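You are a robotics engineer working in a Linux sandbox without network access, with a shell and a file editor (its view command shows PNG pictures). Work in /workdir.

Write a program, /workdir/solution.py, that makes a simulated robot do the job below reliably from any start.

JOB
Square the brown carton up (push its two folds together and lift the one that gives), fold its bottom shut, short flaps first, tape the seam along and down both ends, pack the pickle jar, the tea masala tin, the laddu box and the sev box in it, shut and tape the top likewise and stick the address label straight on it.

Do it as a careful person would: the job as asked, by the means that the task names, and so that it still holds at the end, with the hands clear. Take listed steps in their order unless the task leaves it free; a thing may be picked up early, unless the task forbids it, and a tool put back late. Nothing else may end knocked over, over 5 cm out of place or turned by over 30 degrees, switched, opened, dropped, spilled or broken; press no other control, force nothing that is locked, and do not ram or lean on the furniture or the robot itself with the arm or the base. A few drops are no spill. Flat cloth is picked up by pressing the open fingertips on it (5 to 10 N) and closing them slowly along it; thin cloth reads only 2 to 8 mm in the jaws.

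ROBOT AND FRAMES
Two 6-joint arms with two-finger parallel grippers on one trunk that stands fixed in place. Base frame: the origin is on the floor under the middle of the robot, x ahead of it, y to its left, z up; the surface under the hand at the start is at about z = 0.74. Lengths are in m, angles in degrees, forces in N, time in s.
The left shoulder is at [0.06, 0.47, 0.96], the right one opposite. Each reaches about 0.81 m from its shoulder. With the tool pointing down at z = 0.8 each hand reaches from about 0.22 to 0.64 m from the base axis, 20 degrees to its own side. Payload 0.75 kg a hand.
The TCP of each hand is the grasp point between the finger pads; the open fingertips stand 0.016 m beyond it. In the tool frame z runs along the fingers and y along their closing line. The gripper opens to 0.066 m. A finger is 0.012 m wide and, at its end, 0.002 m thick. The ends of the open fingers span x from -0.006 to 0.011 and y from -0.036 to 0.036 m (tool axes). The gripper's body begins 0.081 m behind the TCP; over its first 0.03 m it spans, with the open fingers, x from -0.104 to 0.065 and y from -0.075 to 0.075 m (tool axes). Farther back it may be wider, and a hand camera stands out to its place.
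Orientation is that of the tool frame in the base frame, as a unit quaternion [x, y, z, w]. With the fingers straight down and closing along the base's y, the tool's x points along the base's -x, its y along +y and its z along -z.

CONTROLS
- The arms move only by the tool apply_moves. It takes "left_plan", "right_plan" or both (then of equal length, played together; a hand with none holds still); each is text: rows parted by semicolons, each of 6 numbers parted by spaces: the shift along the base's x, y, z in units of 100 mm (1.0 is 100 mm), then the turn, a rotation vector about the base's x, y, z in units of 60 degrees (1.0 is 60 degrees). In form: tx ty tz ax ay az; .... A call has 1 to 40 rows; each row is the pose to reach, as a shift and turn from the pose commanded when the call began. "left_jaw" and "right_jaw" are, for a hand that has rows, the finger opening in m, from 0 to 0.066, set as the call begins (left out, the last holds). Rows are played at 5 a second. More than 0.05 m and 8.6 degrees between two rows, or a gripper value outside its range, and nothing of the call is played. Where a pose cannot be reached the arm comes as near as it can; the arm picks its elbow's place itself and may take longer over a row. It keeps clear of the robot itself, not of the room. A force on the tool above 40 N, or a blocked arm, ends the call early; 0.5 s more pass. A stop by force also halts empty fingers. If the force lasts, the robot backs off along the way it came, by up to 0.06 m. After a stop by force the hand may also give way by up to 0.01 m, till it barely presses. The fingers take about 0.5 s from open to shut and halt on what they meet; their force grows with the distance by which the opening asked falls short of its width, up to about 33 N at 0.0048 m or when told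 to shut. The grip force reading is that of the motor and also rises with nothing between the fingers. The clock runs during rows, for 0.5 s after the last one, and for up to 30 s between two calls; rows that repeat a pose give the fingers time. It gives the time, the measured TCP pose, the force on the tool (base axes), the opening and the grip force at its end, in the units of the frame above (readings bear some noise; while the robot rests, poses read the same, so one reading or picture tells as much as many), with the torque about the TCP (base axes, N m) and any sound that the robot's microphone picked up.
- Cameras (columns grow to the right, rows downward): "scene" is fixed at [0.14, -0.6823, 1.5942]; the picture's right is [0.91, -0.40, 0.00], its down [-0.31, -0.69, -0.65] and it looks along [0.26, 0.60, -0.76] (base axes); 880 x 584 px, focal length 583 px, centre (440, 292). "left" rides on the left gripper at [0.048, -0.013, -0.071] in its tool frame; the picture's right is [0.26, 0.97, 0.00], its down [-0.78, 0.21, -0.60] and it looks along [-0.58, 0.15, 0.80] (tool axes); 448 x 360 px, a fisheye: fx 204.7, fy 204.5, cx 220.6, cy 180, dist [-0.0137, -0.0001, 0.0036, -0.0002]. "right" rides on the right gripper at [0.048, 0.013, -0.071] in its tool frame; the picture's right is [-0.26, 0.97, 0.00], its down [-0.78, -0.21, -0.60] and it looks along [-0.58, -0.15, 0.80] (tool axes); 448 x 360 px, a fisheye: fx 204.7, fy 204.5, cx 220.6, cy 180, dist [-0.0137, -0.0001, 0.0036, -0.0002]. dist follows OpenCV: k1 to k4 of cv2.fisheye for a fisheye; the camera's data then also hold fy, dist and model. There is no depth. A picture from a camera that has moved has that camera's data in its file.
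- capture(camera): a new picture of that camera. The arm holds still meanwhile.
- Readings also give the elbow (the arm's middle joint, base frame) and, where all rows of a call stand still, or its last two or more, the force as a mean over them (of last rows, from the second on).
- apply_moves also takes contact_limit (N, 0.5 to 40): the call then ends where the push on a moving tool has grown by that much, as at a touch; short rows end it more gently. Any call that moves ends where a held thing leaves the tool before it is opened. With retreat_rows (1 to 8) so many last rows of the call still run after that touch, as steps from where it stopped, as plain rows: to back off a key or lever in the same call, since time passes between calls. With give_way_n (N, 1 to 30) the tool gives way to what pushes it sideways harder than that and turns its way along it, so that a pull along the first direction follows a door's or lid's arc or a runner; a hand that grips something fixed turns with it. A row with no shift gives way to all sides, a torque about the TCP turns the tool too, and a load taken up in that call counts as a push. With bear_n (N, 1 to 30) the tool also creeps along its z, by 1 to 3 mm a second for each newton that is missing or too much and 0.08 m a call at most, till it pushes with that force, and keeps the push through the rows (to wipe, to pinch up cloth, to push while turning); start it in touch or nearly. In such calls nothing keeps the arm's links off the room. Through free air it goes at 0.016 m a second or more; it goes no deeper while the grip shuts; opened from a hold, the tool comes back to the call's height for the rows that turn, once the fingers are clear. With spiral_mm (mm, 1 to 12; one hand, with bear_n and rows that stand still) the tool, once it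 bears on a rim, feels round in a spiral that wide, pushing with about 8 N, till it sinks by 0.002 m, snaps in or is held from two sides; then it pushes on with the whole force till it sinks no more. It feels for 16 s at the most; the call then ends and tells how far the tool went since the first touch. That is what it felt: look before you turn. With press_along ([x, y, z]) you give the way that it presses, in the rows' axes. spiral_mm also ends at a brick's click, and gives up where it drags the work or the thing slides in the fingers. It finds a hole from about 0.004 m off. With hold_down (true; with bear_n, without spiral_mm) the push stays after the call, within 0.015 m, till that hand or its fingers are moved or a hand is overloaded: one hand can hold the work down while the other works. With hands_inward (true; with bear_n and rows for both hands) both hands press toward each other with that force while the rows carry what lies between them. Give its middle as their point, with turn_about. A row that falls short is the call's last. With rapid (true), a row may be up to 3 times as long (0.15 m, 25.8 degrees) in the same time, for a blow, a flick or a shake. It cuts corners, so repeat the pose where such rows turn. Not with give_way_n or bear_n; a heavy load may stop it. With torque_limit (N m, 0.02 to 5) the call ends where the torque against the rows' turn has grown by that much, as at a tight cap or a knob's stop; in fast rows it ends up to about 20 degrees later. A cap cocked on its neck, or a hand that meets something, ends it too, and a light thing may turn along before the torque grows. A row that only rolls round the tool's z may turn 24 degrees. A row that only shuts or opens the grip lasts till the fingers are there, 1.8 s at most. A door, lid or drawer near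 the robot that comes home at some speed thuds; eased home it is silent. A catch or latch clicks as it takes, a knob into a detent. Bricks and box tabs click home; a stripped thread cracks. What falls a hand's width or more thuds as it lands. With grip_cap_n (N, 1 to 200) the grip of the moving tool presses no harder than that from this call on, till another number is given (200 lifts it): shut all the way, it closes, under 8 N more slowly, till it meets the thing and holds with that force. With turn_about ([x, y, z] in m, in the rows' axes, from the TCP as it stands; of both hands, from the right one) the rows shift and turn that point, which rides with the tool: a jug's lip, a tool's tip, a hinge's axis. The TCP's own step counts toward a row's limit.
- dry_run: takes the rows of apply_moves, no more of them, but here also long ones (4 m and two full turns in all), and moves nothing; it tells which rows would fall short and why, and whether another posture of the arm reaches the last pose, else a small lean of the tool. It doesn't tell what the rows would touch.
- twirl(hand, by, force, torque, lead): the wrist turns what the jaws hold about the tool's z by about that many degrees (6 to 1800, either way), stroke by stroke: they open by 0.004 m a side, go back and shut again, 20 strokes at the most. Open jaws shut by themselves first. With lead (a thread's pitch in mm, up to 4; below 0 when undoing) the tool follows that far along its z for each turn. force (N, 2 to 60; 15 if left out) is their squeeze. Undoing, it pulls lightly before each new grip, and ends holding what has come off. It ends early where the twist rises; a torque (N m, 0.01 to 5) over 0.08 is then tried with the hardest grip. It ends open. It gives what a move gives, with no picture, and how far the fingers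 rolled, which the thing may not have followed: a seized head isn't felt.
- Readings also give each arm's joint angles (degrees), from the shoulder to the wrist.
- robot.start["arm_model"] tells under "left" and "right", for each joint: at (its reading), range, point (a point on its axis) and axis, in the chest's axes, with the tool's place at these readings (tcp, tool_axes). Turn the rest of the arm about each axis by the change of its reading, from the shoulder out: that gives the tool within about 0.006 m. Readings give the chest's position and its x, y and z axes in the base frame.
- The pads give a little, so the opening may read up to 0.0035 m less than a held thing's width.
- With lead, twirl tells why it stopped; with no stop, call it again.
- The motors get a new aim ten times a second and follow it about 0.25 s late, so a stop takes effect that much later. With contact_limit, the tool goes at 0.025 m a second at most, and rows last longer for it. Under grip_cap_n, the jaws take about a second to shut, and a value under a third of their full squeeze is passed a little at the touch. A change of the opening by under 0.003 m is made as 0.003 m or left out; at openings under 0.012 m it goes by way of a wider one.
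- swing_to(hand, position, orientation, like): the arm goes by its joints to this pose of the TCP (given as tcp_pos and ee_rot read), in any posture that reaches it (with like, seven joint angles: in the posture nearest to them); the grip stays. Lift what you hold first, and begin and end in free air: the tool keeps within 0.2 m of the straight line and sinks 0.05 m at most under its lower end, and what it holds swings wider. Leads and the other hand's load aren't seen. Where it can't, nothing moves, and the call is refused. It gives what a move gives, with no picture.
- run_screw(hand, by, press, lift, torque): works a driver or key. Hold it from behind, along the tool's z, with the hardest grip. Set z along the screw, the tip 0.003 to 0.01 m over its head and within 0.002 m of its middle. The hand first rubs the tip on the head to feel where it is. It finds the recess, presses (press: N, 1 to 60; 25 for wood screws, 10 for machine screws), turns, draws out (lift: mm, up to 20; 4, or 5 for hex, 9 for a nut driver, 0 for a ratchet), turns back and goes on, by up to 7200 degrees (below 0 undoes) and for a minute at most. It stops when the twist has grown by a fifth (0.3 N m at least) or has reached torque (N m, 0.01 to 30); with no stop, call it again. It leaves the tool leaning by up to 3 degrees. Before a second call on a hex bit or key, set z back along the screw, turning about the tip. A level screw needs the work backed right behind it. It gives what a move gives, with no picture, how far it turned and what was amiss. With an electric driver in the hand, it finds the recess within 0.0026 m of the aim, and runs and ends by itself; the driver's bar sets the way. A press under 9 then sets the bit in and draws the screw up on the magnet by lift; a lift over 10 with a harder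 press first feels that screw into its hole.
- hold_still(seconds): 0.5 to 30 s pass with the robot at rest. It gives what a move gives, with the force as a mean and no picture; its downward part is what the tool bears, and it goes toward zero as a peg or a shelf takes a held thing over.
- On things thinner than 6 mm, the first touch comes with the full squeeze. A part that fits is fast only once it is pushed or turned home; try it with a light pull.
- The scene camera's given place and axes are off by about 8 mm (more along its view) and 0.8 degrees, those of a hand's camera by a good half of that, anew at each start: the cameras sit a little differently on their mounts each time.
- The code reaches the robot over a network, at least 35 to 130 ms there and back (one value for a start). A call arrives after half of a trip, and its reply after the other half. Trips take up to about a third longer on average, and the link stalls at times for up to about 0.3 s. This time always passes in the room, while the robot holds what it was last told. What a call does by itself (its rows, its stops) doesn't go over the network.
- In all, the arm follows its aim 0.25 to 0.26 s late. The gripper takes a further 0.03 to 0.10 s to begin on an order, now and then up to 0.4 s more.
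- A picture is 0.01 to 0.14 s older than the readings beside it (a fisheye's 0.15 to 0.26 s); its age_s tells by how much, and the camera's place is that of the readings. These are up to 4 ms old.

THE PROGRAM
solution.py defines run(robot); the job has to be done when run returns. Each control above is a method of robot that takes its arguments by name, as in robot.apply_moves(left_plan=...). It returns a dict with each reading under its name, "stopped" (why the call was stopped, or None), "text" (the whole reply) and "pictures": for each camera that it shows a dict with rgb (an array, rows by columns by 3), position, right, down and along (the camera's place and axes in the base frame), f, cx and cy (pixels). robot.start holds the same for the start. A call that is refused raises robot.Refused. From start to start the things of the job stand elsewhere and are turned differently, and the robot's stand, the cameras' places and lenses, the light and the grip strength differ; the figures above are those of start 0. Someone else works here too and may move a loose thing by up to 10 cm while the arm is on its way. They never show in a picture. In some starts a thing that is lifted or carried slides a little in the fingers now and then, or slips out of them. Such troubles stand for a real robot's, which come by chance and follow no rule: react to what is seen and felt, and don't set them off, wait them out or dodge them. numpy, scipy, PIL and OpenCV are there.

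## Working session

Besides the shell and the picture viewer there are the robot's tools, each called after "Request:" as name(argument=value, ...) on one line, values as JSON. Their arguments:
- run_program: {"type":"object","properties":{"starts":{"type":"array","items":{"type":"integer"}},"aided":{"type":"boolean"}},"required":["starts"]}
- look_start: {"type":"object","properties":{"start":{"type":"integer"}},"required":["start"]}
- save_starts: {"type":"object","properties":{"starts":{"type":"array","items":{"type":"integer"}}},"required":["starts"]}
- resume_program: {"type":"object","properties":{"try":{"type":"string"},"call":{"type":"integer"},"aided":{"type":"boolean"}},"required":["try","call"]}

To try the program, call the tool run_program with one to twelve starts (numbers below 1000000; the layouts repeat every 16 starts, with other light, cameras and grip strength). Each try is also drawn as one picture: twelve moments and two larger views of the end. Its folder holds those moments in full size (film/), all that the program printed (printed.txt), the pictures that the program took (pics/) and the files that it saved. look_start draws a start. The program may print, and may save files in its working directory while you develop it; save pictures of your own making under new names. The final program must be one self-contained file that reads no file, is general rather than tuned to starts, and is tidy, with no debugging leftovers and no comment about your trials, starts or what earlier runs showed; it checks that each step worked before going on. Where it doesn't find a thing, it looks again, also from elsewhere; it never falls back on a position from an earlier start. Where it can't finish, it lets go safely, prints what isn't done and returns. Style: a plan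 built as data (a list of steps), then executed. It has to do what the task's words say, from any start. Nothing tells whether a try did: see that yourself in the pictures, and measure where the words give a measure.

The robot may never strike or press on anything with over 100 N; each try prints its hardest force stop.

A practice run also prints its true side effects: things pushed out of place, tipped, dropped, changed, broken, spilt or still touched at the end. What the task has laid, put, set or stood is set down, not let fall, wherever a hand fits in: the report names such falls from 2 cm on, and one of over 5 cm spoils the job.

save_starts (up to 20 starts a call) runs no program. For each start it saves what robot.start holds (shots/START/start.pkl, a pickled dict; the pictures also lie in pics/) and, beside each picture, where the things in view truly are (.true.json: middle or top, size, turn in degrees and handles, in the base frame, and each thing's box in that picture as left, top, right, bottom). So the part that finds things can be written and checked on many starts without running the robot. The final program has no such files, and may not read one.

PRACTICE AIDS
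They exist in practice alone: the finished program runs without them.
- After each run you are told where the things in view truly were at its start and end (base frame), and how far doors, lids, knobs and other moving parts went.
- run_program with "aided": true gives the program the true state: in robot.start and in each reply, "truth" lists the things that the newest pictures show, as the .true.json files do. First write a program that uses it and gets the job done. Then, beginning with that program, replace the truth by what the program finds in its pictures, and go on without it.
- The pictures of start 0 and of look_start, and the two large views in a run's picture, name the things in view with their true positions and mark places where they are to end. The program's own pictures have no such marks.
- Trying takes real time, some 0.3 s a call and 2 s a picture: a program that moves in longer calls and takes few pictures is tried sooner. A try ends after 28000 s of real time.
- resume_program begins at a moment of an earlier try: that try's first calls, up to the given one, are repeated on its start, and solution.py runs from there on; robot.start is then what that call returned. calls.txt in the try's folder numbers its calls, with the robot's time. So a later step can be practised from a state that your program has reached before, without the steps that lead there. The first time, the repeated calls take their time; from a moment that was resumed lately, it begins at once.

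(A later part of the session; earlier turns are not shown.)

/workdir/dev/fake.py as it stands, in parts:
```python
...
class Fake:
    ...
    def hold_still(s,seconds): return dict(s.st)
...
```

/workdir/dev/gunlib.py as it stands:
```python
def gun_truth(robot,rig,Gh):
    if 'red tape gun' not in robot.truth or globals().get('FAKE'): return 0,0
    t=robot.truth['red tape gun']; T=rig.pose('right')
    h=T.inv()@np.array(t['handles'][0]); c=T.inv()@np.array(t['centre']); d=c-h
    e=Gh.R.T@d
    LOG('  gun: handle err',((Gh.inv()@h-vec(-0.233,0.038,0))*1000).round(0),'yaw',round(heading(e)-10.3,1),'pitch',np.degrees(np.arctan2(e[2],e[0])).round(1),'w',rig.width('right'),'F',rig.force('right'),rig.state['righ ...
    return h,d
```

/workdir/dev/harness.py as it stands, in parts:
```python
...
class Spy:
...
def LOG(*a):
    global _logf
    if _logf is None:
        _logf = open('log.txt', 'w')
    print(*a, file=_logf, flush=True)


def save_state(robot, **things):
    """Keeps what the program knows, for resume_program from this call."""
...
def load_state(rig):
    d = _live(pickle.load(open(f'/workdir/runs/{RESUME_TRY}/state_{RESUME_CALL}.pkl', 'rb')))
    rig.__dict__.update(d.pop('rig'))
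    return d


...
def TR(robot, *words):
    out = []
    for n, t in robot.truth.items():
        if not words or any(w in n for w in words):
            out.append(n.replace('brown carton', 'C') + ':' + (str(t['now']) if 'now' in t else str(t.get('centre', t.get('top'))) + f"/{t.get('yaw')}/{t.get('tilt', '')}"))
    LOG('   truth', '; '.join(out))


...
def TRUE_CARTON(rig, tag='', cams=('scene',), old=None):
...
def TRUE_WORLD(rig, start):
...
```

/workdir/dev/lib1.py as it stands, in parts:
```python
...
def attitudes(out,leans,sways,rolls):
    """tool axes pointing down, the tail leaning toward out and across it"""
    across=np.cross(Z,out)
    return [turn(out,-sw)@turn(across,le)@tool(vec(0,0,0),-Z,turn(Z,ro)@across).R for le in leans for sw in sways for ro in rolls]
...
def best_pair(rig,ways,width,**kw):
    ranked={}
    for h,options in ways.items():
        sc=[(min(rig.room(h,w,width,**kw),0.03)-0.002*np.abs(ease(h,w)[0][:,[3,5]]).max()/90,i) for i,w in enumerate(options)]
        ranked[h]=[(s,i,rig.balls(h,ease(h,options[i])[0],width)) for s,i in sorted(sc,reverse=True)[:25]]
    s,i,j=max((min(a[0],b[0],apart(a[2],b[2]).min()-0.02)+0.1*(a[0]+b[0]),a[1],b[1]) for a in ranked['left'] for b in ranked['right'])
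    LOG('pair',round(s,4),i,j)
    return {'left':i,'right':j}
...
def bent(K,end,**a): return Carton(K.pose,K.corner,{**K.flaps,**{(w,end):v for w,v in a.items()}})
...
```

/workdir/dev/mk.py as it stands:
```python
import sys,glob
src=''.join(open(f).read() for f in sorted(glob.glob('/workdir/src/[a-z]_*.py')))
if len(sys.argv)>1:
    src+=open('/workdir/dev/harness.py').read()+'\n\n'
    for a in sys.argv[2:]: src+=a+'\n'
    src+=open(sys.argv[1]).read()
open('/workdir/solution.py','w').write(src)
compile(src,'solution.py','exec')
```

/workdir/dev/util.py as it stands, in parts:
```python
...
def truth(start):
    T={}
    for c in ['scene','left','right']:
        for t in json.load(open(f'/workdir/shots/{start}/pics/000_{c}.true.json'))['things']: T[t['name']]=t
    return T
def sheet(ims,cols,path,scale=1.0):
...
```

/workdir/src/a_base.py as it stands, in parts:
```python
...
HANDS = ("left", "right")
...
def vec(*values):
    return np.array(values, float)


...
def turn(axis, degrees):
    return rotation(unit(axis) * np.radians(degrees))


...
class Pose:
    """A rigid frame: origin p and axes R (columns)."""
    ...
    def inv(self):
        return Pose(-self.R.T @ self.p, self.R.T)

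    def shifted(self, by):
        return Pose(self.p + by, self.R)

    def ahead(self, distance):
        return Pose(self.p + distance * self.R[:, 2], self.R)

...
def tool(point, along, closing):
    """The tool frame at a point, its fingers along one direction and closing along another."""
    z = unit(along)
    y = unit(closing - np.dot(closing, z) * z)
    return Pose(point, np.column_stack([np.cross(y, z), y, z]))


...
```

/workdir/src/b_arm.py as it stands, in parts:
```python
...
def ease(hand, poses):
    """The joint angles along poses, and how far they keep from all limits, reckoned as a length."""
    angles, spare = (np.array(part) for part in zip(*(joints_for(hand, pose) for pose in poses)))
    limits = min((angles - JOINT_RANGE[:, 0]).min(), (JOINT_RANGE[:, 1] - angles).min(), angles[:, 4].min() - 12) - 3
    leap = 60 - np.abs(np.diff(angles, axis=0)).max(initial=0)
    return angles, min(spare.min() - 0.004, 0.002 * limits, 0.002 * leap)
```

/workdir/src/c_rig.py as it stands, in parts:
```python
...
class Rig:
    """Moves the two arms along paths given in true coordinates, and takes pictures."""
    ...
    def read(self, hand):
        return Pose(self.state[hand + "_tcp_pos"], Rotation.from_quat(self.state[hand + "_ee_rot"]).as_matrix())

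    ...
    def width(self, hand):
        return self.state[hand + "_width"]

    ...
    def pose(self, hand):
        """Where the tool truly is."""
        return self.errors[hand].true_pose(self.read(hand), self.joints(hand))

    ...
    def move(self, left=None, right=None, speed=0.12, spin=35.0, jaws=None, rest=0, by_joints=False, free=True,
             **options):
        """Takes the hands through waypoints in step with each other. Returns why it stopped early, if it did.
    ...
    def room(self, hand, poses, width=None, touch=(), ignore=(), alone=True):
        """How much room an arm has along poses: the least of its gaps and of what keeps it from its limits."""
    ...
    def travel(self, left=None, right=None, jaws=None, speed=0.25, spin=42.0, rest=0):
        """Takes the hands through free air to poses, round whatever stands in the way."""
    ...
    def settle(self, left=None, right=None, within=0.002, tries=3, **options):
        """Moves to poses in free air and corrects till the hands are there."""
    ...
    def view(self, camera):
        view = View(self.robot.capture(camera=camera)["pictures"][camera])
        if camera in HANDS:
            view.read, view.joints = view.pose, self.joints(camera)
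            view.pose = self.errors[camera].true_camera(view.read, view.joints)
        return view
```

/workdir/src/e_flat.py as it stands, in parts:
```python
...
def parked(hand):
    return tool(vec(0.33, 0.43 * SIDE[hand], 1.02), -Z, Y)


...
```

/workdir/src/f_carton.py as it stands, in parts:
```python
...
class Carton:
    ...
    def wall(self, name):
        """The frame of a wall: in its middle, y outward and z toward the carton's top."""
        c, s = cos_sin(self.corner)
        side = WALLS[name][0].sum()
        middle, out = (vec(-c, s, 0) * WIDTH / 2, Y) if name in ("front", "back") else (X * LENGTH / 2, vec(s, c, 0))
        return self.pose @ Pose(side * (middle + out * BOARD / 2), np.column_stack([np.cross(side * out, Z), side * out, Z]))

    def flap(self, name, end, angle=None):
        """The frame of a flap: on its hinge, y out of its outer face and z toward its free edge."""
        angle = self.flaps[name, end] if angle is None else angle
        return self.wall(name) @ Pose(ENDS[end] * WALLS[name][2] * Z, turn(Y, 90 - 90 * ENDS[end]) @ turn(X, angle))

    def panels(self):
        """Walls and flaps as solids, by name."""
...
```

```bash
cd /workdir; cat >> dev/lib1.py <<'E'
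def spread_flaps(rig,K,walls,end,top,hold,sways=(-30,-15,0,15,30),leans=(-10,0,10)):
    rig.solids['carton']=[s for n,s in K.panels().items() if n not in [(w,end) for w in walls.values()]]
    stops=[(25,0.085),(20,0.055),(0,0.052),(-30,0.05),(-60,0.048),(top,0.045)]
    opts={h:attitudes(K.wall(walls[h]).R[:,1],leans,sways,range(0,360,45)) for h in HANDS}
    ways={h:[[Pose(K.flap(walls[h],end,a)@vec(0,-0.006,r),R).ahead(-0.012) for a,r in stops] for R in opts[h]] for h in HANDS}
    pick=best_pair(rig,ways,0.0,touch=['carton'])
    rig.solids['carton']=list(K.panels().values())
    W={h:ways[h][pick[h]] for h in HANDS}
    rig.travel(**{h:W[h][0] for h in HANDS},jaws={'left':0,'right':0})
    for k in (1,3): rig.move(**{h:W[h][k:k+2 if k==1 else 9] for h in HANDS},speed=0.06,free=False,rest=1); TRUE_CARTON(rig,str(k),old=K)
    rig.state=rig.robot.hold_still(seconds=hold)
    rig.move(**{h:[W[h][-2],W[h][-3],W[h][-3].shifted(Z*0.04)] for h in HANDS},speed=0.1,rest=2)
    return TRUE_CARTON(rig,'rest',old=bent(K,end,**{w:top*0.58 for w in walls.values()}))
E
cat > dev/e_25.py <<'E'
exec(open('/workdir/dev/lib1.py').read())
def run(robot):
    robot=Spy(robot); rig=Rig(robot); S=load_state(rig); K=S['K']; T,G=TRUE_WORLD(rig,1); LOG(K.pose.R)
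    K=spread_flaps(rig,K,{'left':'left','right':'right'},'top',-90,2)
    K=spread_flaps(rig,K,{'left':'back','right':'front'},'top',-90,2)
    rig.travel(right=parked('right')); save_state(robot,rig=rig,K=K)
    places={'pickle jar':(-0.058,0.034,0),'tea masala tin':(-0.057,-0.033,0),'laddu box':(0.069,0,-12),'sev box':(0.008,0,0)}
    inside=[]
    for n,(x,y,lean) in places.items():
        t=T[n]; size=np.array(t['size']); LOG(n,t); cyl='box' not in n
        I=Pose(t['centre'],turn(Z,t['yaw'])); solid=rig.solids.pop(n)
        floor=-0.042 if abs(x)>0.03 else -0.046
        best=[]
        for yaw,pitch,ey in itertools.product(range(0,360,15) if cyl else (0,180),(-20,-10,0,10,20),(90,270)):
            g=tool(vec(0,0,size[2]/2-0.014),turn(X,pitch)@-Z,X).ahead(-0.016)
            A=I@Pose((0,0,0),turn(Z,yaw))@g
            D=K.pose@Pose((x,y,floor+size[2]/2+size[0]/2*np.sin(np.radians(abs(lean)))),turn(Y,lean)@turn(Z,ey-90))
            B=D@g; w=size[0]+0.007
            best.append((min(rig.room('left',[A.shifted(Z*0.08),A],0.066),rig.room('left',[B.shifted(Z*0.12),B],w,touch=['carton'])-1e-4*abs(pitch),0.012-2e-4*abs(pitch))+0.01*ease('left',[A,B])[1],yaw,pitch,ey,A,B,D,g))
        s,yaw,pitch,ey,A,B,D,g=max(best,key=lambda b:b[0]); LOG(round(s,4),yaw,pitch,ey,'finger gap',rig.room('left',[B],w))
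        rig.travel(left=A.shifted(Z*0.06),jaws={'left':0.066}); rig.settle(left=A.shifted(Z*0.025)); rig.move(left=A,speed=0.05,rest=1)
        rig.move(jaws={'left':0},rest=6,free=False,grip_cap_n=20); LOG('w',rig.width('left'),rig.state['left_grip_force'])
        rig.move(left=A.shifted(Z*0.1),rest=1); rig.view('left'); TR(robot,n)
        rig.load['left']=np.array([[*(g.inv()@vec(0,yy,0)),0.035] for yy in ((0,) if cyl else (-0.02,0.02))])
        rig.travel(left=B.shifted(Z*0.16),speed=0.2); rig.settle(left=B.shifted(Z*0.095)); rig.view('left')
        rig.move(left=B.shifted(Z*0.02),speed=0.06); rig.move(left=B.shifted(Z*-0.001),speed=0.04,rest=1,free=False)
        rig.move(jaws={'left':w},rest=3,grip_cap_n=200); rig.load['left']=np.zeros((0,4))
        rig.move(left=[B.ahead(-0.03),B.ahead(-0.03).shifted(Z*0.1)],speed=0.08); rig.view('left'); K=TRUE_CARTON(rig,'packed',old=K)
        if not globals().get('FAKE'): LOG('  in carton',((K.pose.inv()@np.array(robot.truth[n]['centre']))*1000).round(0),robot.truth[n].get('tilt'))
    save_state(robot,rig=rig,K=K)
E
python3 dev/mk.py dev/e_25.py 'RESUME_CALL=226' "RESUME_TRY='050_start1'" && python3 dev/fake.py; cat tmp/fake/log.txt | sed 's/np.float64//g' | cut -c1-250 | grep -v " mv" | grep -v " K "
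```

```text
[[-0.011   0.9999 -0.0115]
 [-0.9999 -0.011  -0.0015]
 [-0.0016  0.0115  0.9999]]
pair 0.0238 103 96
pair -0.0055 4 46
== state saved at call 243  t 423.4
pickle jar {'name': 'pickle jar', 'centre': [0.53, 0.464, 0.78], 'size': [0.052, 0.052, 0.072], 'yaw': -54.0, 'tilt': 0, 'foot_top_z': [0.744, 0.816], 'box': [278, 476, 331, 547]}
0.0123 0 0 90 finger gap 0.0027053386364753688
w 0.0 0.0
   truth pickle jar:[0.53, 0.464, 0.78]/-54.0/0
tea masala tin {'name': 'tea masala tin', 'centre': [0.576, 0.379, 0.779], 'size': [0.056, 0.056, 0.07], 'yaw': -68.0, 'tilt': 0, 'foot_top_z': [0.744, 0.814], 'box': [246, 405, 303, 477]}
0.0123 0 0 90 finger gap 0.0008193474791722555
w 0.0 0.0
   truth tea masala tin:[0.576, 0.379, 0.779]/-68.0/0
laddu box {'name': 'laddu box', 'centre': [0.44, 0.415, 0.764], 'size': [0.05, 0.085, 0.04], 'yaw': -59.0, 'tilt': 0, 'foot_top_z': [0.744, 0.784], 'box': [347, 436, 434, 520]}
0.0082 0 0 90 finger gap 0.0003493524292251769
w 0.0 0.0
   truth laddu box:[0.44, 0.415, 0.764]/-59.0/0Traceback (most recent call last):
  File "/workdir/dev/fake.py", line 34, in <module>
    f=Fake(); t0=f.st['time_s']; g['run'](f); print('fake ok, sim s',round(f.st['time_s']-t0))
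                                 ~~~~~~~~^^^
  File "solution.py", line 958, in run
    rig.travel(left=B.shifted(Z*0.16),speed=0.2); rig.settle(left=B.shifted(Z*0.095)); rig.view('left')
    ~~~~~~~~~~^^^^^^^^^^^^^^^^^^^^^^^^^^^^^^^^^^
  File "solution.py", line 375, in travel
    stopped = self.move(**ways, jaws=jaws, speed=speed, spin=spin, rest=rest, by_joints=True)
  File "solution.py", line 330, in move
    rows = self._orders(self._paced(ways, min(speed / 5, 0.04), min(spin / 5, 7.0), by_joints))
                        ~~~~~~~~~~~^^^^^^^^^^^^^^^^^^^^^^^^^^^^^^^^^^^^^^^^^^^^^^^^^^^^^^^^^^^
  File "solution.py", line 453, in _paced
    raise Failure(f"the {hand} arm can't follow its path {q.round(0)} {spare:.3f}")
sol.Failure: the left arm can't follow its path [  56.   57.   17.    6.   95. -123.] 0.001
```

```bash
cd /workdir; sed -i 's/B.shifted(Z\*0.12),B\]/B.shifted(Z*0.13),B]/; s/rig.travel(left=B.shifted(Z\*0.16)/rig.travel(left=B.shifted(Z*0.13)/; s/0.012-2e-4\*abs(pitch))+0.01\*ease/0.012-1e-4*abs(pitch))+0.1*ease/' dev/e_25.py; python3 dev/mk.py dev/e_25.py 'RESUME_CALL=226' "RESUME_TRY='050_start1'" && python3 dev/fake.py; cat tmp/fake/log.txt | sed 's/np.float64//g' | cut -c1-100 | grep -v " mv" | grep "finger gap"
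```

```text
fake ok, sim s 136
0.0145 0 0 90 finger gap 0.0027053386364753688
0.0152 0 0 90 finger gap 0.0008193474791722555
0.0075 180 -10 270 finger gap -0.0014060765955161928
0.0146 0 0 90 finger gap 0.01452241083977155
```

Request:
resume_program(try="050_start1", call=226, aided=true)

```text
start 1: the program crashed; ended at 498 s after 58 calls; force stops 0; side effects: none; picture: runs/051_start1/film.png
truly, at the start (base frame, m): brown carton middle [0.427, 0.05, 0.742], turned -91.0 degrees; pickle jar middle [0.53, 0.464, 0.78], turned -54.0 degrees; brown carton inside top [0.384, 0.051, 0.813], turned -91.0 degrees; tea masala tin middle [0.576, 0.379, 0.779], turned -68.0 degrees; laddu box middle [0.44, 0.415, 0.764], turned -59.0 degrees; sev box middle [0.486, 0.33, 0.766], turned -59.0 degrees; address label middle [0.382, -0.46, 0.815], turned -82.0 degrees; brown carton back bottom flap middle [0.34, -0.088, 0.751], turned to 0.0 degrees (shut 90.0, open 0.0); brown carton front bottom flap middle [0.343, 0.052, 0.742], turned to 0.0 degrees (shut 90.0, open 0.0); brown carton back wall middle [0.424, -0.09, 0.751], turned to 178.0 degrees (shut 90.0, open 0.0); brown carton left bottom flap middle [0.347, 0.087, 0.748], turned to 0.0 degrees (shut 90.0, open 0.0); brown carton left wall middle [0.427, 0.085, 0.748], turned to 2.0 degrees (shut 90.0, open 0.0); brown carton back top flap middle [0.508, -0.091, 0.751], turned to 0.0 degrees (shut 90.0, open 0.0); brown carton front top flap middle [0.51, 0.049, 0.742], turned to 0.0 degrees (shut 90.0, open 0.0); brown carton left top flap middle [0.507, 0.084, 0.748], turned to 0.0 degrees (shut 90.0, open 0.0); yellow tray middle [0.505, 0.395, 0.746], turned -62.0 degrees
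truly, at the end (base frame, m): brown carton middle [0.482, 0.025, 0.79], turned -51.0 degrees; tea masala tin middle [0.374, 0.002, 0.783], turned -153.0 degrees; laddu box middle [0.456, 0.395, 0.764], turned -57.0 degrees; sev box middle [0.486, 0.33, 0.766], turned -59.0 degrees; address label middle [0.382, -0.46, 0.815], turned -82.0 degrees; yellow tray middle [0.505, 0.395, 0.746], turned -62.0 degrees; label feeder middle [0.408, -0.457, 0.777], turned -82.0 degrees; red tape gun middle [0.463, -0.285, 0.769], turned -8.0 degrees; brown carton left top flap middle [0.343, 0.083, 0.86], turned to -45.0 degrees (shut 90.0, open 0.0); brown carton front top flap middle [0.491, 0.032, 0.872], turned to -19.3 degrees (shut 90.0, open 0.0); brown carton right top flap middle [0.509, -0.124, 0.858], turned to -48.4 degrees (shut 90.0, open 0.0); brown carton back top flap middle [0.37, -0.065, 0.875], turned to -0.8 degrees (shut 90.0, open 0.0); folded yellow t-shirt middle [0.483, -0.759, 0.77], turned -89.0 degrees; brown carton back wall middle [0.37, -0.065, 0.791], turned to 90.2 degrees (shut 90.0, open 0.0); brown carton right wall middle [0.492, -0.104, 0.79], turned to 89.8 degrees (shut 90.0, open 0.0)
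truly, parts that move: brown carton back bottom flap turns from 90 (shut) to 0 (open) degrees: 0 at the start, 0 to 90 on the way, 89.7 at the end; brown carton front bottom flap turns from 90 (shut) to 0 (open) degrees: 0 at the start, 0 to 89.6 on the way, 89.6 at the end; brown carton back wall turns from 90 (shut) to 0 (open) degrees: 178 at the start, 90.2 to 178 on the way, 90.2 at the end; brown carton left bottom flap turns from 90 (shut) to 0 (open) degrees: 0 at the start, 0 to 89.7 on the way, 89.6 at the end; brown carton left wall turns from 90 (shut) to 0 (open) degrees: 2 at the start, 2 to 89.8 on the way, 89.8 at the end; brown carton back top flap turns from 90 (shut) to 0 (open) degrees: 0 at the start, -5.9 to 1 on the way, -0.8 at the end; brown carton front top flap turns from 90 (shut) to 0 (open) degrees: 0 at the start, -20.6 to 1.6 on the way, -19.3 at the end; brown carton left top flap turns from 90 (shut) to 0 (open) degrees: 0 at the start, -83.3 to 0.9 on the way, -45 at the end
Traceback (most recent call last):
  File "solution.py", line 958, in run
    rig.travel(left=B.shifted(Z*0.13),speed=0.2); rig.settle(left=B.shifted(Z*0.095)); rig.view('left')
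    ~~~~~~~~~~^^^^^^^^^^^^^^^^^^^^^^^^^^^^^^^^^^
  File "solution.py", line 375, in travel
    stopped = self.move(**ways, jaws=jaws, speed=speed, spin=spin, rest=rest, by_joints=True)
  File "solution.py", line 330, in move
    rows = self._orders(self._paced(ways, min(speed / 5, 0.04), min(spin / 5, 7.0), by_joints))
                        ~~~~~~~~~~~^^^^^^^^^^^^^^^^^^^^^^^^^^^^^^^^^^^^^^^^^^^^^^^^^^^^^^^^^^^
  File "solution.py", line 453, in _paced
    raise Failure(f"the {hand} arm can't follow its path {q.round(0)} {spare:.3f}")
<run_path>.Failure: the left arm can't follow its path [ 48.  57.  21.  11.  91. -93.] 0.002
```

```bash
cd /workdir; cat $(ls -d runs/*|tail -1)/log.txt | cut -c1-130 | grep -v "'name'" | sed 's/bottom:[^ ]* //'; cd dev;  python3 show.py -k left -c 4 -s 0.8
```

```text
[[-0.011   0.9999 -0.0115]
 [-0.9999 -0.011  -0.0015]
 [-0.0016  0.0115  0.9999]]
pair 0.0238 103 96
   mv 227 ('l', [-3, -2, 0, 1, 0, -1], [-2, 3, 0]) ('r', [-3, 0, -1, -2, 0, 1], [0, 2, 1])
   mv 228 ('l', [0, -2, 1, -1, 0, 0], [4, -6, 1]) ('r', [-3, 3, -1, 0, 1, 0], [4, 7, 1])
  K 1 [229] [0.382 0.014 0.791] x -91.3 -0.1 zup 0.6 th 89.8 top:1,1,-8,-9
   mv 230 ('l', [0, -2, 5, -1, 0, 0], [-1, -2, 5]) ('r', [-2, 3, 3, 1, 0, 0], [2, 2, 6])
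  K 3 [231] [0.382 0.011 0.79 ] x -91.2 -0.0 zup 0.2 th 89.8 top:1,1,-82,-88
   mv 233 ('l', [0, -2, 0, 0, 0, 0], [0, -1, -2]) ('r', [-2, 1, 0, 0, 0, 0], [0, 0, -3])
  K rest [234] [0.381 0.011 0.79 ] x -91.1 -0.1 zup 0.5 th 89.8 top:1,1,-45,-48
pair -0.0001 44 46
   mv 235 ('l', [0, 2, -2, 0, 1, 0], [-2, 3, -1]) ('r', [-1, -1, -5, 0, 0, 0], [-4, -4, 0])
   mv 236 ('l', [4, 1, 1, 0, -1, 0], [6, -4, -2]) ('r', [-2, 1, -1, 0, 0, 0], [-8, -4, 0])
  K 1 [237] [0.38  0.01  0.791] x -89.5 0.0 zup 0.4 th 89.8 top:-6,-6,-45,-48
   mv 238 ('l', [-1, 1, 2, 0, 0, 0], [0, 0, 0]) ('r', [1, 1, 1, 0, 0, 0], [-5, -4, 3])
  K 3 [239] [ 0.414 -0.026  0.81 ] x -56.9 -0.0 zup 19.2 th 89.8 top:-21,-1,-45,-56
   mv 241 ('l', [2, 1, 1, 0, 0, 0], [-1, 0, -3]) ('r', [3, 3, 1, 0, 0, 0], [-1, -1, -2])
  K rest [242] [ 0.425 -0.021  0.79 ] x -51.3 -0.1 zup 0.3 th 89.8 top:-19,-1,-45,-48
   mv 243 ('r', [0, -2, 6, 1, 2, 0], [2, 1, 0])
== state saved at call 243  t 432.2
0.0131 195 10 270 finger gap 0.0020246303504889793
   mv 244 ('l', [-1, -2, 1, 0, 0, 0], [-5, 0, 0])
   mv 245 ('l', [-3, 0, -1, 0, 0, 0], [1, 0, 1])
   mv 246 ('l', [1, 0, 0, 1, 0, 0], [-5, 0, 0])
   mv 247 ('l', [-1, 0, 1, 0, 0, 0], [2, 1, 1])
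   mv 248 ('l', [-1, 1, -2, 0, 0, 0], [2, -1, 5])
w 0.043 18.0
   mv 249 ('l', [3, 1, -1, 0, 0, 0], [0, 1, -5])
   truth pickle jar:[0.54, 0.459, 0.88]/-53.0/1
   mv 251 ('l', [0, -2, -2, 1, 0, 0], [-6, 6, -4])
   mv 252 ('l', [0, 1, -2, 0, 0, 0], [6, -7, -2])
   mv 253 ('l', [0, 1, -1, 0, 0, 0], [-2, 3, -4])
   mv 255 ('l', [-2, 2, 1, 0, 0, 0], [2, 0, -1])
   mv 256 ('l', [0, 0, 5, 0, 0, 0], [0, 1, 12])
   mv 257 ('l', [0, 0, 1, 0, 0, 0], [0, 1, 2])
   mv 258 ('l', [5, -1, 13, -1, -1, 1], [-5, 5, -2])
  K packed [260] [ 0.426 -0.02   0.79 ] x -51.4 0.0 zup 0.4 th 89.8 top:-19,-1,-45,-48
  in carton [-53.  32.  -7.] 1
0.013 105 -20 90 finger gap 0.00045694983202504945
   mv 261 ('l', [-5, -1, -7, 0, 1, 0], [6, -1, 0])
   mv 262 ('l', [-1, 0, -1, 0, 0, 0], [0, 0, 1])
   mv 263 ('l', [0, 1, 1, 0, 0, 0], [0, 0, 0])
   mv 264 ('l', [-1, -1, -1, 0, 0, 0], [1, 0, 8])
w 0.0544 19.9
   mv 265 ('l', [2, 0, 0, 0, 0, 0], [0, 0, -3])
   truth tea masala tin:[0.578, 0.378, 0.879]/-68.0/1
   mv 267 ('l', [0, -1, -5, 0, 2, 0], [-6, 5, -3])
   mv 268 ('l', [2, 1, 0, 0, 0, 0], [6, -7, -1])
   mv 270 ('l', [-3, 1, 1, 0, 0, 0], [1, -1, 0])
   mv 271 ('l', [1, -1, 3, 0, 0, 0], [-4, 3, -1])
   mv 272 ('l', [2, -1, 2, 0, 0, 0], [-3, 3, 1])
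   mv 273 ('l', [7, 0, 11, 0, -1, 1], [-2, 2, -2])
  K packed [275] [ 0.426 -0.02   0.791] x -51.4 0.1 zup 0.5 th 89.8 top:-19,-1,-45,-48
  in carton [-50. -26.  -8.] 1
-0.1599 0 -10 90 finger gap -0.13366137415847948
   mv 276 ('l', [-6, -1, -5, -1, 1, 0], [1, 0, 0])
   mv 277 ('l', [-2, -2, 1, 0, 0, 0], [1, 0, 1])
   mv 278 ('l', [2, 1, 0, 0, 0, 0], [-4, 1, 1])
   mv 279 ('l', [-2, 0, -3, 0, 0, 0], [3, -1, 0])
   mv 280 ('l', [1, 0, 3, 0, 0, 0], [1, 0, -2])
   mv 281 ('l', [1, -1, 14, 0, -1, 1], [-7, 1, 32])
   mv 282 ('l', [3, 5, 0, 0, -1, 0], [-3, 4, 28])
w 0.0 5.4
   mv 283 ('l', [-1, 2, -12, 0, 0, -1], [0, 1, -2])
   truth laddu box:[0.456, 0.395, 0.764]/-57.0/0
/workdir/runs/051_start1 7
```

View /workdir/tmp/a.png

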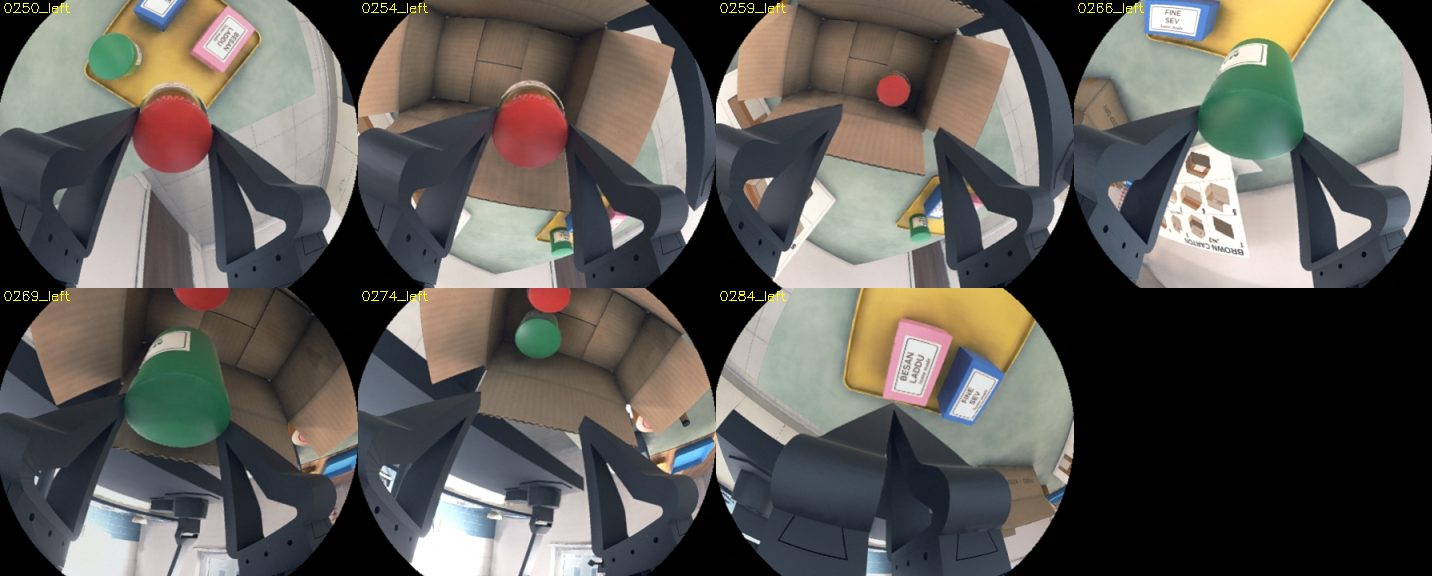

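```bash
cd /workdir
python3 - <<'E'
import pickle
f=open('/workdir/runs/051_start1/log.pkl','rb')
try:
    while True:
        r=pickle.load(f)
        for t in r['reply'].get('truth',[]) or []:
            if 'laddu' in t['name']: print(r['n'],t['centre'],t['yaw'],end='; ')
except EOFError: pass
E
echo; cat src/e_flat.py; cat dev/e_7.py dev/e_9.py dev/e_10.py
```

```text
227 [0.44, 0.415, 0.764] -59.0; 228 [0.44, 0.415, 0.764] -59.0; 229 [0.44, 0.415, 0.764] -59.0; 230 [0.44, 0.415, 0.764] -59.0; 231 [0.44, 0.415, 0.764] -59.0; 232 [0.44, 0.415, 0.764] -59.0; 233 [0.44, 0.415, 0.764] -59.0; 234 [0.44, 0.415, 0.764] -59.0; 235 [0.44, 0.415, 0.764] -59.0; 236 [0.44, 0.415, 0.764] -59.0; 237 [0.44, 0.415, 0.764] -59.0; 238 [0.44, 0.415, 0.764] -59.0; 239 [0.44, 0.415, 0.764] -59.0; 240 [0.44, 0.415, 0.764] -59.0; 241 [0.44, 0.415, 0.764] -59.0; 242 [0.44, 0.415, 0.764] -59.0; 243 [0.44, 0.415, 0.764] -59.0; 244 [0.44, 0.415, 0.764] -59.0; 245 [0.44, 0.415, 0.764] -59.0; 246 [0.44, 0.415, 0.764] -59.0; 247 [0.44, 0.415, 0.764] -59.0; 248 [0.44, 0.415, 0.764] -59.0; 249 [0.44, 0.415, 0.764] -59.0; 250 [0.44, 0.415, 0.764] -59.0; 251 [0.44, 0.415, 0.764] -59.0; 252 [0.44, 0.415, 0.764] -59.0; 253 [0.44, 0.415, 0.764] -59.0; 254 [0.44, 0.415, 0.764] -59.0; 255 [0.44, 0.415, 0.764] -59.0; 256 [0.44, 0.415, 0.764] -59.0; 257 [0.44, 0.415, 0.764] -59.0; 258 [0.44, 0.415, 0.764] -59.0; 259 [0.44, 0.415, 0.764] -59.0; 260 [0.44, 0.415, 0.764] -59.0; 261 [0.44, 0.415, 0.764] -59.0; 262 [0.44, 0.415, 0.764] -59.0; 263 [0.44, 0.415, 0.764] -59.0; 264 [0.44, 0.415, 0.764] -59.0; 265 [0.44, 0.415, 0.764] -59.0; 266 [0.44, 0.415, 0.764] -59.0; 267 [0.44, 0.415, 0.764] -59.0; 268 [0.44, 0.415, 0.764] -59.0; 269 [0.44, 0.415, 0.764] -59.0; 270 [0.44, 0.415, 0.764] -59.0; 271 [0.44, 0.415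, 0.764] -59.0; 272 [0.44, 0.415, 0.764] -59.0; 273 [0.44, 0.415, 0.764] -59.0; 274 [0.44, 0.415, 0.764] -59.0; 275 [0.44, 0.415, 0.764] -59.0; 276 [0.44, 0.415, 0.764] -59.0; 277 [0.44, 0.415, 0.764] -59.0; 278 [0.44, 0.415, 0.764] -59.0; 279 [0.44, 0.415, 0.764] -59.0; 280 [0.44, 0.415, 0.764] -59.0; 281 [0.44, 0.415, 0.764] -59.0; 282 [0.458, 0.396, 0.764] -58.0; 283 [0.456, 0.395, 0.764] -57.0; 284 [0.456, 0.395, 0.764] -57.0; 


# ---------------------------------------------------------------- the flat carton and the calibration on it

LENGTH, WIDTH, HEIGHT, FLAP, BOARD = 0.21, 0.14, 0.096, 0.07, 0.004


def card_colour(view):
    """1 where the picture has the colour of brown card, else 0."""
    r, g, b = np.moveaxis(cv2.GaussianBlur(view.rgb, (0, 0), 1.0).astype(np.float32), 2, 0)
    total = r + g + b + 30
    return (((r - g) / total > 0.03) & ((g - b) / total > 0.025) & ((g - b) / total < 0.15)).astype(np.float32)


def from_above(view, image, z, centre, half, pitch):
    """The image laid on a level, rows along x and columns along y; 0 outside the picture."""
    xs, ys = (centre[i] + np.arange(-half[i], half[i] + 1e-9, pitch) for i in (0, 1))
    points = np.stack(np.broadcast_arrays(xs[:, None], ys[None, :], z), -1)
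    pixels = view.project(points).astype(np.float32)
    return cv2.remap(image, pixels[..., 0], pixels[..., 1], cv2.INTER_LINEAR), points


def flat_marks():
    """The outline and the creases of the flat carton's upper layer; x runs along it from the short wall."""
    def at(u, v):
        return vec(u, v, min(0.0125, 0.0076 + (u + 0.175) / 28))
    edges = [(at(-0.1746, -0.044), at(-0.1746, 0.044), X), (at(0.175, -0.044), at(0.175, 0.044), -X)]
    lines = []
    for s in (-1, 1):
        edges += [(at(-0.172, s * 0.1145), at(-0.038, s * 0.1145), -s * Y),
                  (at(-0.032, s * 0.118), at(0.172, s * 0.118), -s * Y),
                  (at(-0.172, s * 0.05), at(-0.172, s * 0.114), X),
                  (at(0.1717, s * 0.05), at(0.1717, s * 0.118), -X)]
        lines += [(at(-0.172, s * 0.0439), at(-0.038, s * 0.0439), Y),
                  (at(-0.032, s * 0.0478), at(0.172, s * 0.0478), Y),
                  (at(-0.035, s * 0.05), at(-0.035, s * 0.112), X)]
    return spread(edges), spread(lines)


def placed(marks, pose):
    return np.stack([pose @ marks[:, 0], marks[:, 1] @ pose.R.T, marks[:, 2] @ pose.R.T], 1)


def search_flat(view):
    """The flat carton's rough pose by its colour and size, and how well they match (1 at best)."""
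    pitch = 0.006
    evidence = (2 * card_colour(view) - 1) * (1 - dark_areas(view))
    plan, points = from_above(view, evidence, TABLE + 0.01, (0.42, 0.0), (0.45, 0.55), pitch)
    grid = np.stack(np.meshgrid(*[np.arange(-40, 41) * pitch] * 2, indexing="ij"), -1)
    best = (-1.0, None)
    for yaw in range(-140, -39, 4):
        outside = (np.abs(grid @ turn(Z, yaw)[:2, :2]) - (0.175, 0.117)).max(-1)
        template = (outside < 0).astype(np.float32) - ((outside > 0) & (outside < 0.025))
        score = cv2.filter2D(plan, -1, template / np.abs(template).sum(), borderType=cv2.BORDER_CONSTANT)
        i, j = np.unravel_index(score.argmax(), score.shape)
        if score[i, j] > best[0]:
            best = (score[i, j], flat_pose(*points[i, j, :2], yaw))
    return best[1], best[0]


def resect_flat(view, carton):
    """The camera's pose in the flat carton's frame and that pose's covariance, or None."""
    edges, lines = (placed(marks, carton) for marks in flat_marks())
    rgb, hidden, first = view.rgb.astype(np.float32), dark_areas(view), view.pose
    chroma = 500 * (rgb[..., 0] - rgb[..., 1]) / (rgb.sum(2) + 30)
    for reach in (18, 12, 7, 4, 3, 2.5):
        if reach > 3:
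            finds = [(edges, *trace(view, chroma, edges, reach, hidden), 12)]
        else:
            finds = [(edges, *trace(view, rgb[..., 0] - 0.5 * rgb[..., 2], edges, reach, hidden), 12),
                     (lines, *trace(view, rgb.mean(2), lines, reach, hidden, line=True), 3)]
        marks, found, normal = (np.concatenate([f[k][f[3] > f[4]] for f in finds]) for k in range(3))

        def misfit(six):
            gaps = ((view.project(marks[:, 0], first.nudged(six)) - found) * normal).sum(1)
            return np.r_[gaps, six * np.repeat([12, 3], 3) * reach]
        fit = least_squares(misfit, first.to(view.pose), loss="cauchy", f_scale=reach / 6, x_scale=0.01)
        view.pose = first.nudged(fit.x)
    seen, view.pose = view.pose, first
    if (np.abs(fit.fun[:-6]) < 0.7).sum() < 110:
        return None
    axes = np.kron(np.eye(2), carton.R)
    return carton.inv() @ seen, axes.T @ np.linalg.inv(fit.jac.T @ fit.jac) @ axes * 0.25


def solve_errors(sightings, carton):
    """The errors of both arms and the carton's pose that explain the sightings, and each one's misfit."""
    floor = np.diag([0.0004 ** 2] * 3 + [0.0012 ** 2] * 3)
    weights = [np.linalg.inv(np.linalg.cholesky(s["covariance"] + floor)) for s in sightings]

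    def unpack(x):
        errors = {hand: ArmErrors(hand, x[12 * i:12 * i + 12] * ArmErrors.SPREAD) for i, hand in enumerate(HANDS)}
        return errors, carton.nudged(vec(x[24], x[25], 0, 0, 0, 5 * x[26]) * 0.05)

    def misfit(x):
        errors, pose = unpack(x)
        return np.concatenate([w @ s["camera"].to(pose.inv() @ errors[s["hand"]].true_camera(s["read"], s["joints"]))
                               for w, s in zip(weights, sightings)] + [x])
    fit = least_squares(misfit, np.zeros(27), loss="soft_l1", f_scale=2.0, max_nfev=25)
    return *unpack(fit.x), np.linalg.norm(fit.fun[:-27].reshape(-1, 6), axis=1)


def sight_flat(view, hand):
    rough, score = search_flat(view)
    result = resect_flat(view, rough) if score > 0.35 else None
    if result is None:
        return None
    return dict(hand=hand, read=view.read, joints=view.joints, camera=result[0], covariance=result[1], rough=rough)


def survey_poses(hand, target, mount, count):
    """Tool poses that look at a target from many sides and so tell most about the arm's errors."""
    gaze = mount.R @ unit(vec(0, -0.3, 1))
    toward = heading(target - shoulder(hand))
    choices = []
    for lean, swing, roll, distance in np.array(np.meshgrid(
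            (10, 30, 50), range(-120, 121, 40), range(-120, 121, 30), (0.22, 0.3))).reshape(4, -1).T:
        R = turn(Z, toward + swing) @ turn(Y, 90 - lean) @ turn(X, roll - swing) @ TOOL_AXES
        pose = Pose(target - R @ (distance * gaze + mount.p), R)
        q, spare = joints_for(hand, pose)
        body = pose @ HAND_CORNERS
        if (spare > 0.02 and abs(q[3]) < 80 and abs(q[5]) < 125 and 25 < q[4] < 105 and (R @ gaze)[2] < -0.7
                and body[:, 2].min() > 0.87 and (body[:, 0] - 0.5 * (body[:, 2] - TABLE)).max() < 0.48
                and body[:, 0].min() > 0.17):
            effect = np.c_[jacobian(hand, q, pose @ mount.p), np.kron(np.eye(2), R)] * ArmErrors.SPREAD
            choices.append((pose, q, effect / np.repeat([0.0015, 0.003], 3)[:, None]))
    known, chosen = np.eye(12), []
    for _ in range(count):
        choice = choices.pop(int(np.argmax([np.linalg.slogdet(known + c[2].T @ c[2])[1] for c in choices])))
        known += choice[2].T @ choice[2]
        chosen.append(choice)
    return [c[0] for c in sorted(chosen, key=lambda c: c[1][5] + 0.5 * c[1][3])]


def parked(hand):
    return tool(vec(0.33, 0.43 * SIDE[hand], 1.02), -Z, Y)


def calibrate(rig):
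    """Looks at the flat carton from many sides with both hands and sets the arms' errors. Returns its pose."""
    sightings, carton = [], None
    mounts = {hand: rig.read(hand).inv() @ View(rig.robot.start["pictures"][hand]).pose for hand in HANDS}
    rig.move(left=parked("left"), right=tool(vec(0.33, -0.08, 1.02), -Z, Y), speed=0.2, by_joints=True, rest=1)
    carton, score = search_flat(rig.view("right"))
    for hand in ("right", "left"):
        for pose in survey_poses(hand, carton.p, mounts[hand], 7):
            rig.move(**{hand: pose}, speed=0.2, spin=40, by_joints=True, rest=2)
            sighting = sight_flat(rig.view(hand), hand)
            if sighting:
                sightings.append(sighting)
        rig.move(**{hand: parked(hand)}, speed=0.2, spin=40, by_joints=True)
    rig.errors, carton, misfits = solve_errors(sightings, carton)
    LOG('calibrated', carton.p, heading(carton.R[:, 0]), misfits.round(1), [rig.errors[h].values for h in HANDS])
    return carton
def tip_pose(C,u,z,lean,offset,v=0.0,sway=0.0):
    """closing along u; lean>0 puts the hand toward +u; the tip point at `offset` along +u of the tool is at (u,z)."""
    R=C.R@turn(X,sway)@turn(Y,lean); T=tool(C@vec(u,v,z),R@-Z,R@-X)
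    return T.shifted(T.R@vec(0,offset,-0.016))
def cs(a): return np.cos(np.radians(a)),np.sin(np.radians(a))
def run(robot):
    robot=Spy(robot); rig=Rig(robot); S=load_state(rig); C=S['C']
    def tips(w=0.033): LOG('   tips',((C.inv()@(rig.pose('left')@vec(0,-0.002,0.016)))*1000).round(1),((C.inv()@(rig.pose('right')@vec(0,-w,0.016)))*1000).round(1))
    C=C@Pose((0.0045,0,0)); bias=np.zeros(2)
    def left(du,z): return tip_pose(C,-0.175+du,0.0036+z+bias[0],-30,0.002)
    def hook(th,sq,lift):
        c,s=cs(th); F=vec(0.21+0.14*c,0.14*s); F=F-sq*unit(F)
        return tip_pose(C,-0.175+F[0],0.004+F[1]+lift+bias[1],6,0.033)
    def tip(h): return C.inv()@(rig.pose(h)@vec(0,-0.002 if h=='left' else -0.033,0.016))
    rig.move(left=left(-0.015,0.07),right=hook(2,-0.015,0.07),by_joints=True,jaws={'left':0,'right':0.066})
    for k in range(4):
        rig.move(left=left(-0.02,0.008),right=hook(2,-0.02,0.008),speed=0.06,rest=1)
        rig.move(left=left(-0.01,0.002),right=hook(2,-0.01,0.002),speed=0.03,rest=1)
        rig.move(left=left(-0.002,0.0),right=hook(2,-0.002,0),speed=0.03,rest=1,free=False); tips()
        e=vec(tip('left')[2]-0.0036,tip('right')[2]-0.009)
        if np.abs(e).max()<0.001: break
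        bias-=0.8*e
    BOX(rig,'touch')
    save_state(robot,rig=rig,C=C,bias=bias)
    for part in (((2,0.004,0.002,0.004),(4,0.008,0.008,0.008),(6,0.012,0.008,0.01)),((12,0.013,0.003,0.011),),((25,0.013,0.002,0.011),),((45,0.009,0.001,0.007),(60,0.006,0,0.005),(75,0.004,0,0.004))):
        rig.move(left=[left(p[3],0.0) for p in part],right=[hook(*p[:3]) for p in part],speed=0.03,rest=1,free=False); tips(); B,th,_=BOX(rig)
    if th<30: return
    rig.move(right=[hook(65,0.003,0),hook(52,0,0),hook(48,-0.01,0.015)],speed=0.05,rest=1); B,th,_=BOX(rig,'rest')
    save_state(robot,rig=rig,C=C)
    A0=(C.inv()@B.p)[0]-0.105-0.07*cs(th)[0]; Lu=A0+0.065*cs(th)[0]-0.004*cs(th)[1]
    def pair(t,sq):
        c,s=cs(t); L=vec(Lu,0.004+0.065*s+0.004*c); A=Lu-0.065*c+0.004*s
        K=vec(A+0.21+0.14*c+0.004*(1+c)/s,0.008+0.14*s); O=K-0.035*0.707/s*vec(c,s); d=unit(K-L)
        L=L+sq*vec(1,0); O=O-sq*d
        return tip_pose(C,*L,-np.interp(t,[55,110],[45,62]),0.002),tip_pose(C,*O,45,0.0175)
    def go(part,**k):
        P=[pair(*x) for x in part]; return rig.move(left=[p[0] for p in P],right=[p[1] for p in P],**k)
    go([(th,-0.02)],jaws={'right':0.035},speed=0.08,rest=1)
    for goal in (100,106,112):
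        go([(th,0.002)]+[(t,0.004) for t in np.linspace(th+3,goal,6)],speed=0.04,rest=2,free=False); tips(0.0175); BOX(rig,f'push {goal}')
        go([(goal-11,0.002),(goal-22,0),(goal-22,-0.012)],speed=0.04,rest=2); B,th,_=BOX(rig,'rest')
    save_state(robot,rig=rig,C=C,B=B)
exec(open('/workdir/dev/e_7.py').read().split('def run')[0])
def run(robot):
    robot=Spy(robot); rig=Rig(robot); S=load_state(rig); C=S['C']; bias=S['bias']
    def tips(w=0.033): LOG('   tips',((C.inv()@(rig.pose('left')@vec(0,-0.002,0.016)))*1000).round(1),((C.inv()@(rig.pose('right')@vec(0,-w,0.016)))*1000).round(1))
    def left(du,z): return tip_pose(C,-0.175+du,0.0036+z+bias[0],-30,0.002)
    def hook(th,sq,lift):
        c,s=cs(th); F=vec(0.21+0.14*c,0.14*s); F=F-sq*unit(F)
        return tip_pose(C,-0.175+F[0],0.004+F[1]+lift+bias[1],np.interp(th,[25,90],[6,30]),0.033)
    part=((2,0.004,0.002,0.004),(4,0.008,0.008,0.008),(6,0.012,0.008,0.01),(12,0.013,0.003,0.011),(25,0.009,0.002,0.008))
    rig.move(left=[left(p[3],0.0) for p in part],right=[hook(*p[:3]) for p in part],speed=0.03,rest=1,free=False); tips(); B,th,_=BOX(rig)
    part=((40,0.005,0,0.004),(55,0.003,-0.001,0.002),(68,0.002,-0.003,0.001),(78,0.002,-0.006,0.001))
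    rig.move(left=[left(p[3],0.0) for p in part],right=[hook(*p[:3]) for p in part],speed=0.04,rest=1,free=False); tips(); B,th,_=BOX(rig)
    save_state(robot,rig=rig,C=C,bias=bias)
    rig.move(left=[left(-0.02,0.03),left(-0.11,0.13)],speed=0.1); B,th,_=BOX(rig,'left off')
    for goal in (100,120,128):
        rig.move(right=[hook(t,0,-0.006) for t in np.linspace(th+3,goal,4)],speed=0.04,rest=2,free=False); tips(); B,th,_=BOX(rig,f'push {goal}')
    rig.move(right=[hook(t,0,0) for t in (120,110,100,90)],speed=0.04,rest=2,free=False); tips(); BOX(rig,'back')
    rig.move(right=[hook(82,0,0.003),hook(78,0,0.04)],speed=0.04,rest=2); B,th,_=BOX(rig,'rest')
    rig.state=robot.hold_still(seconds=10); B,th,_=BOX(rig,'wait')
    save_state(robot,rig=rig,C=C,B=B)
exec(open('/workdir/dev/lib1.py').read())
def run(robot):
    robot=Spy(robot); rig=Rig(robot); S=load_state(rig); C=S['C']; B=S['B']; th=78.5
    def top(B,th,t,sink):
        A=B@vec(-0.07*cs(th)[0],0.07*cs(th)[1],0)
        p=A+B.R@vec(0.07+(0.14+0.004-sink)*cs(t)[0],-(0.14+0.004-sink)*cs(t)[1],0)
        return tool(p,-Z-0.45*B.R[:,0],B.R[:,2]*-1).ahead(-0.016)
    rig.move(left=parked('left'),jaws={'right':0},by_joints=True,speed=0.2)
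    for goal,hold in ((134,0),(134,6),(142,0),(150,0)):
        rig.move(right=top(B,th,th,-0.03),by_joints=True,speed=0.15,rest=1)
        rig.move(right=top(B,th,th,-0.008),speed=0.05,rest=1)
        rig.move(right=top(B,th,th,0.004),speed=0.03,rest=1,free=False); BOX(rig,'on')
        rig.move(right=[top(B,th,t,0.004) for t in np.linspace(th,goal,8)],speed=0.06,rest=1+5*hold,free=False); BOX(rig,f'push {goal}')
        rig.move(right=[top(B,th,t,0.0) for t in np.linspace(goal,115,4)]+[top(B,th,110,-0.04)],speed=0.06,rest=1); B,th,_=BOX(rig,'rest')
        save_state(robot,rig=rig,C=C,B=B,th=th)
```

```bash
cd /workdir/dev; python3 - <<'E'
from util import *
sheet([f'/workdir/shots/{s}/pics/000_left.png' for s in range(16)],4,'/workdir/tmp/a.png',0.75)
sheet([f'/workdir/shots/{s}/pics/000_scene.png' for s in range(16)],4,'/workdir/tmp/b.png',0.5)
E
```

```text
(no output)
```

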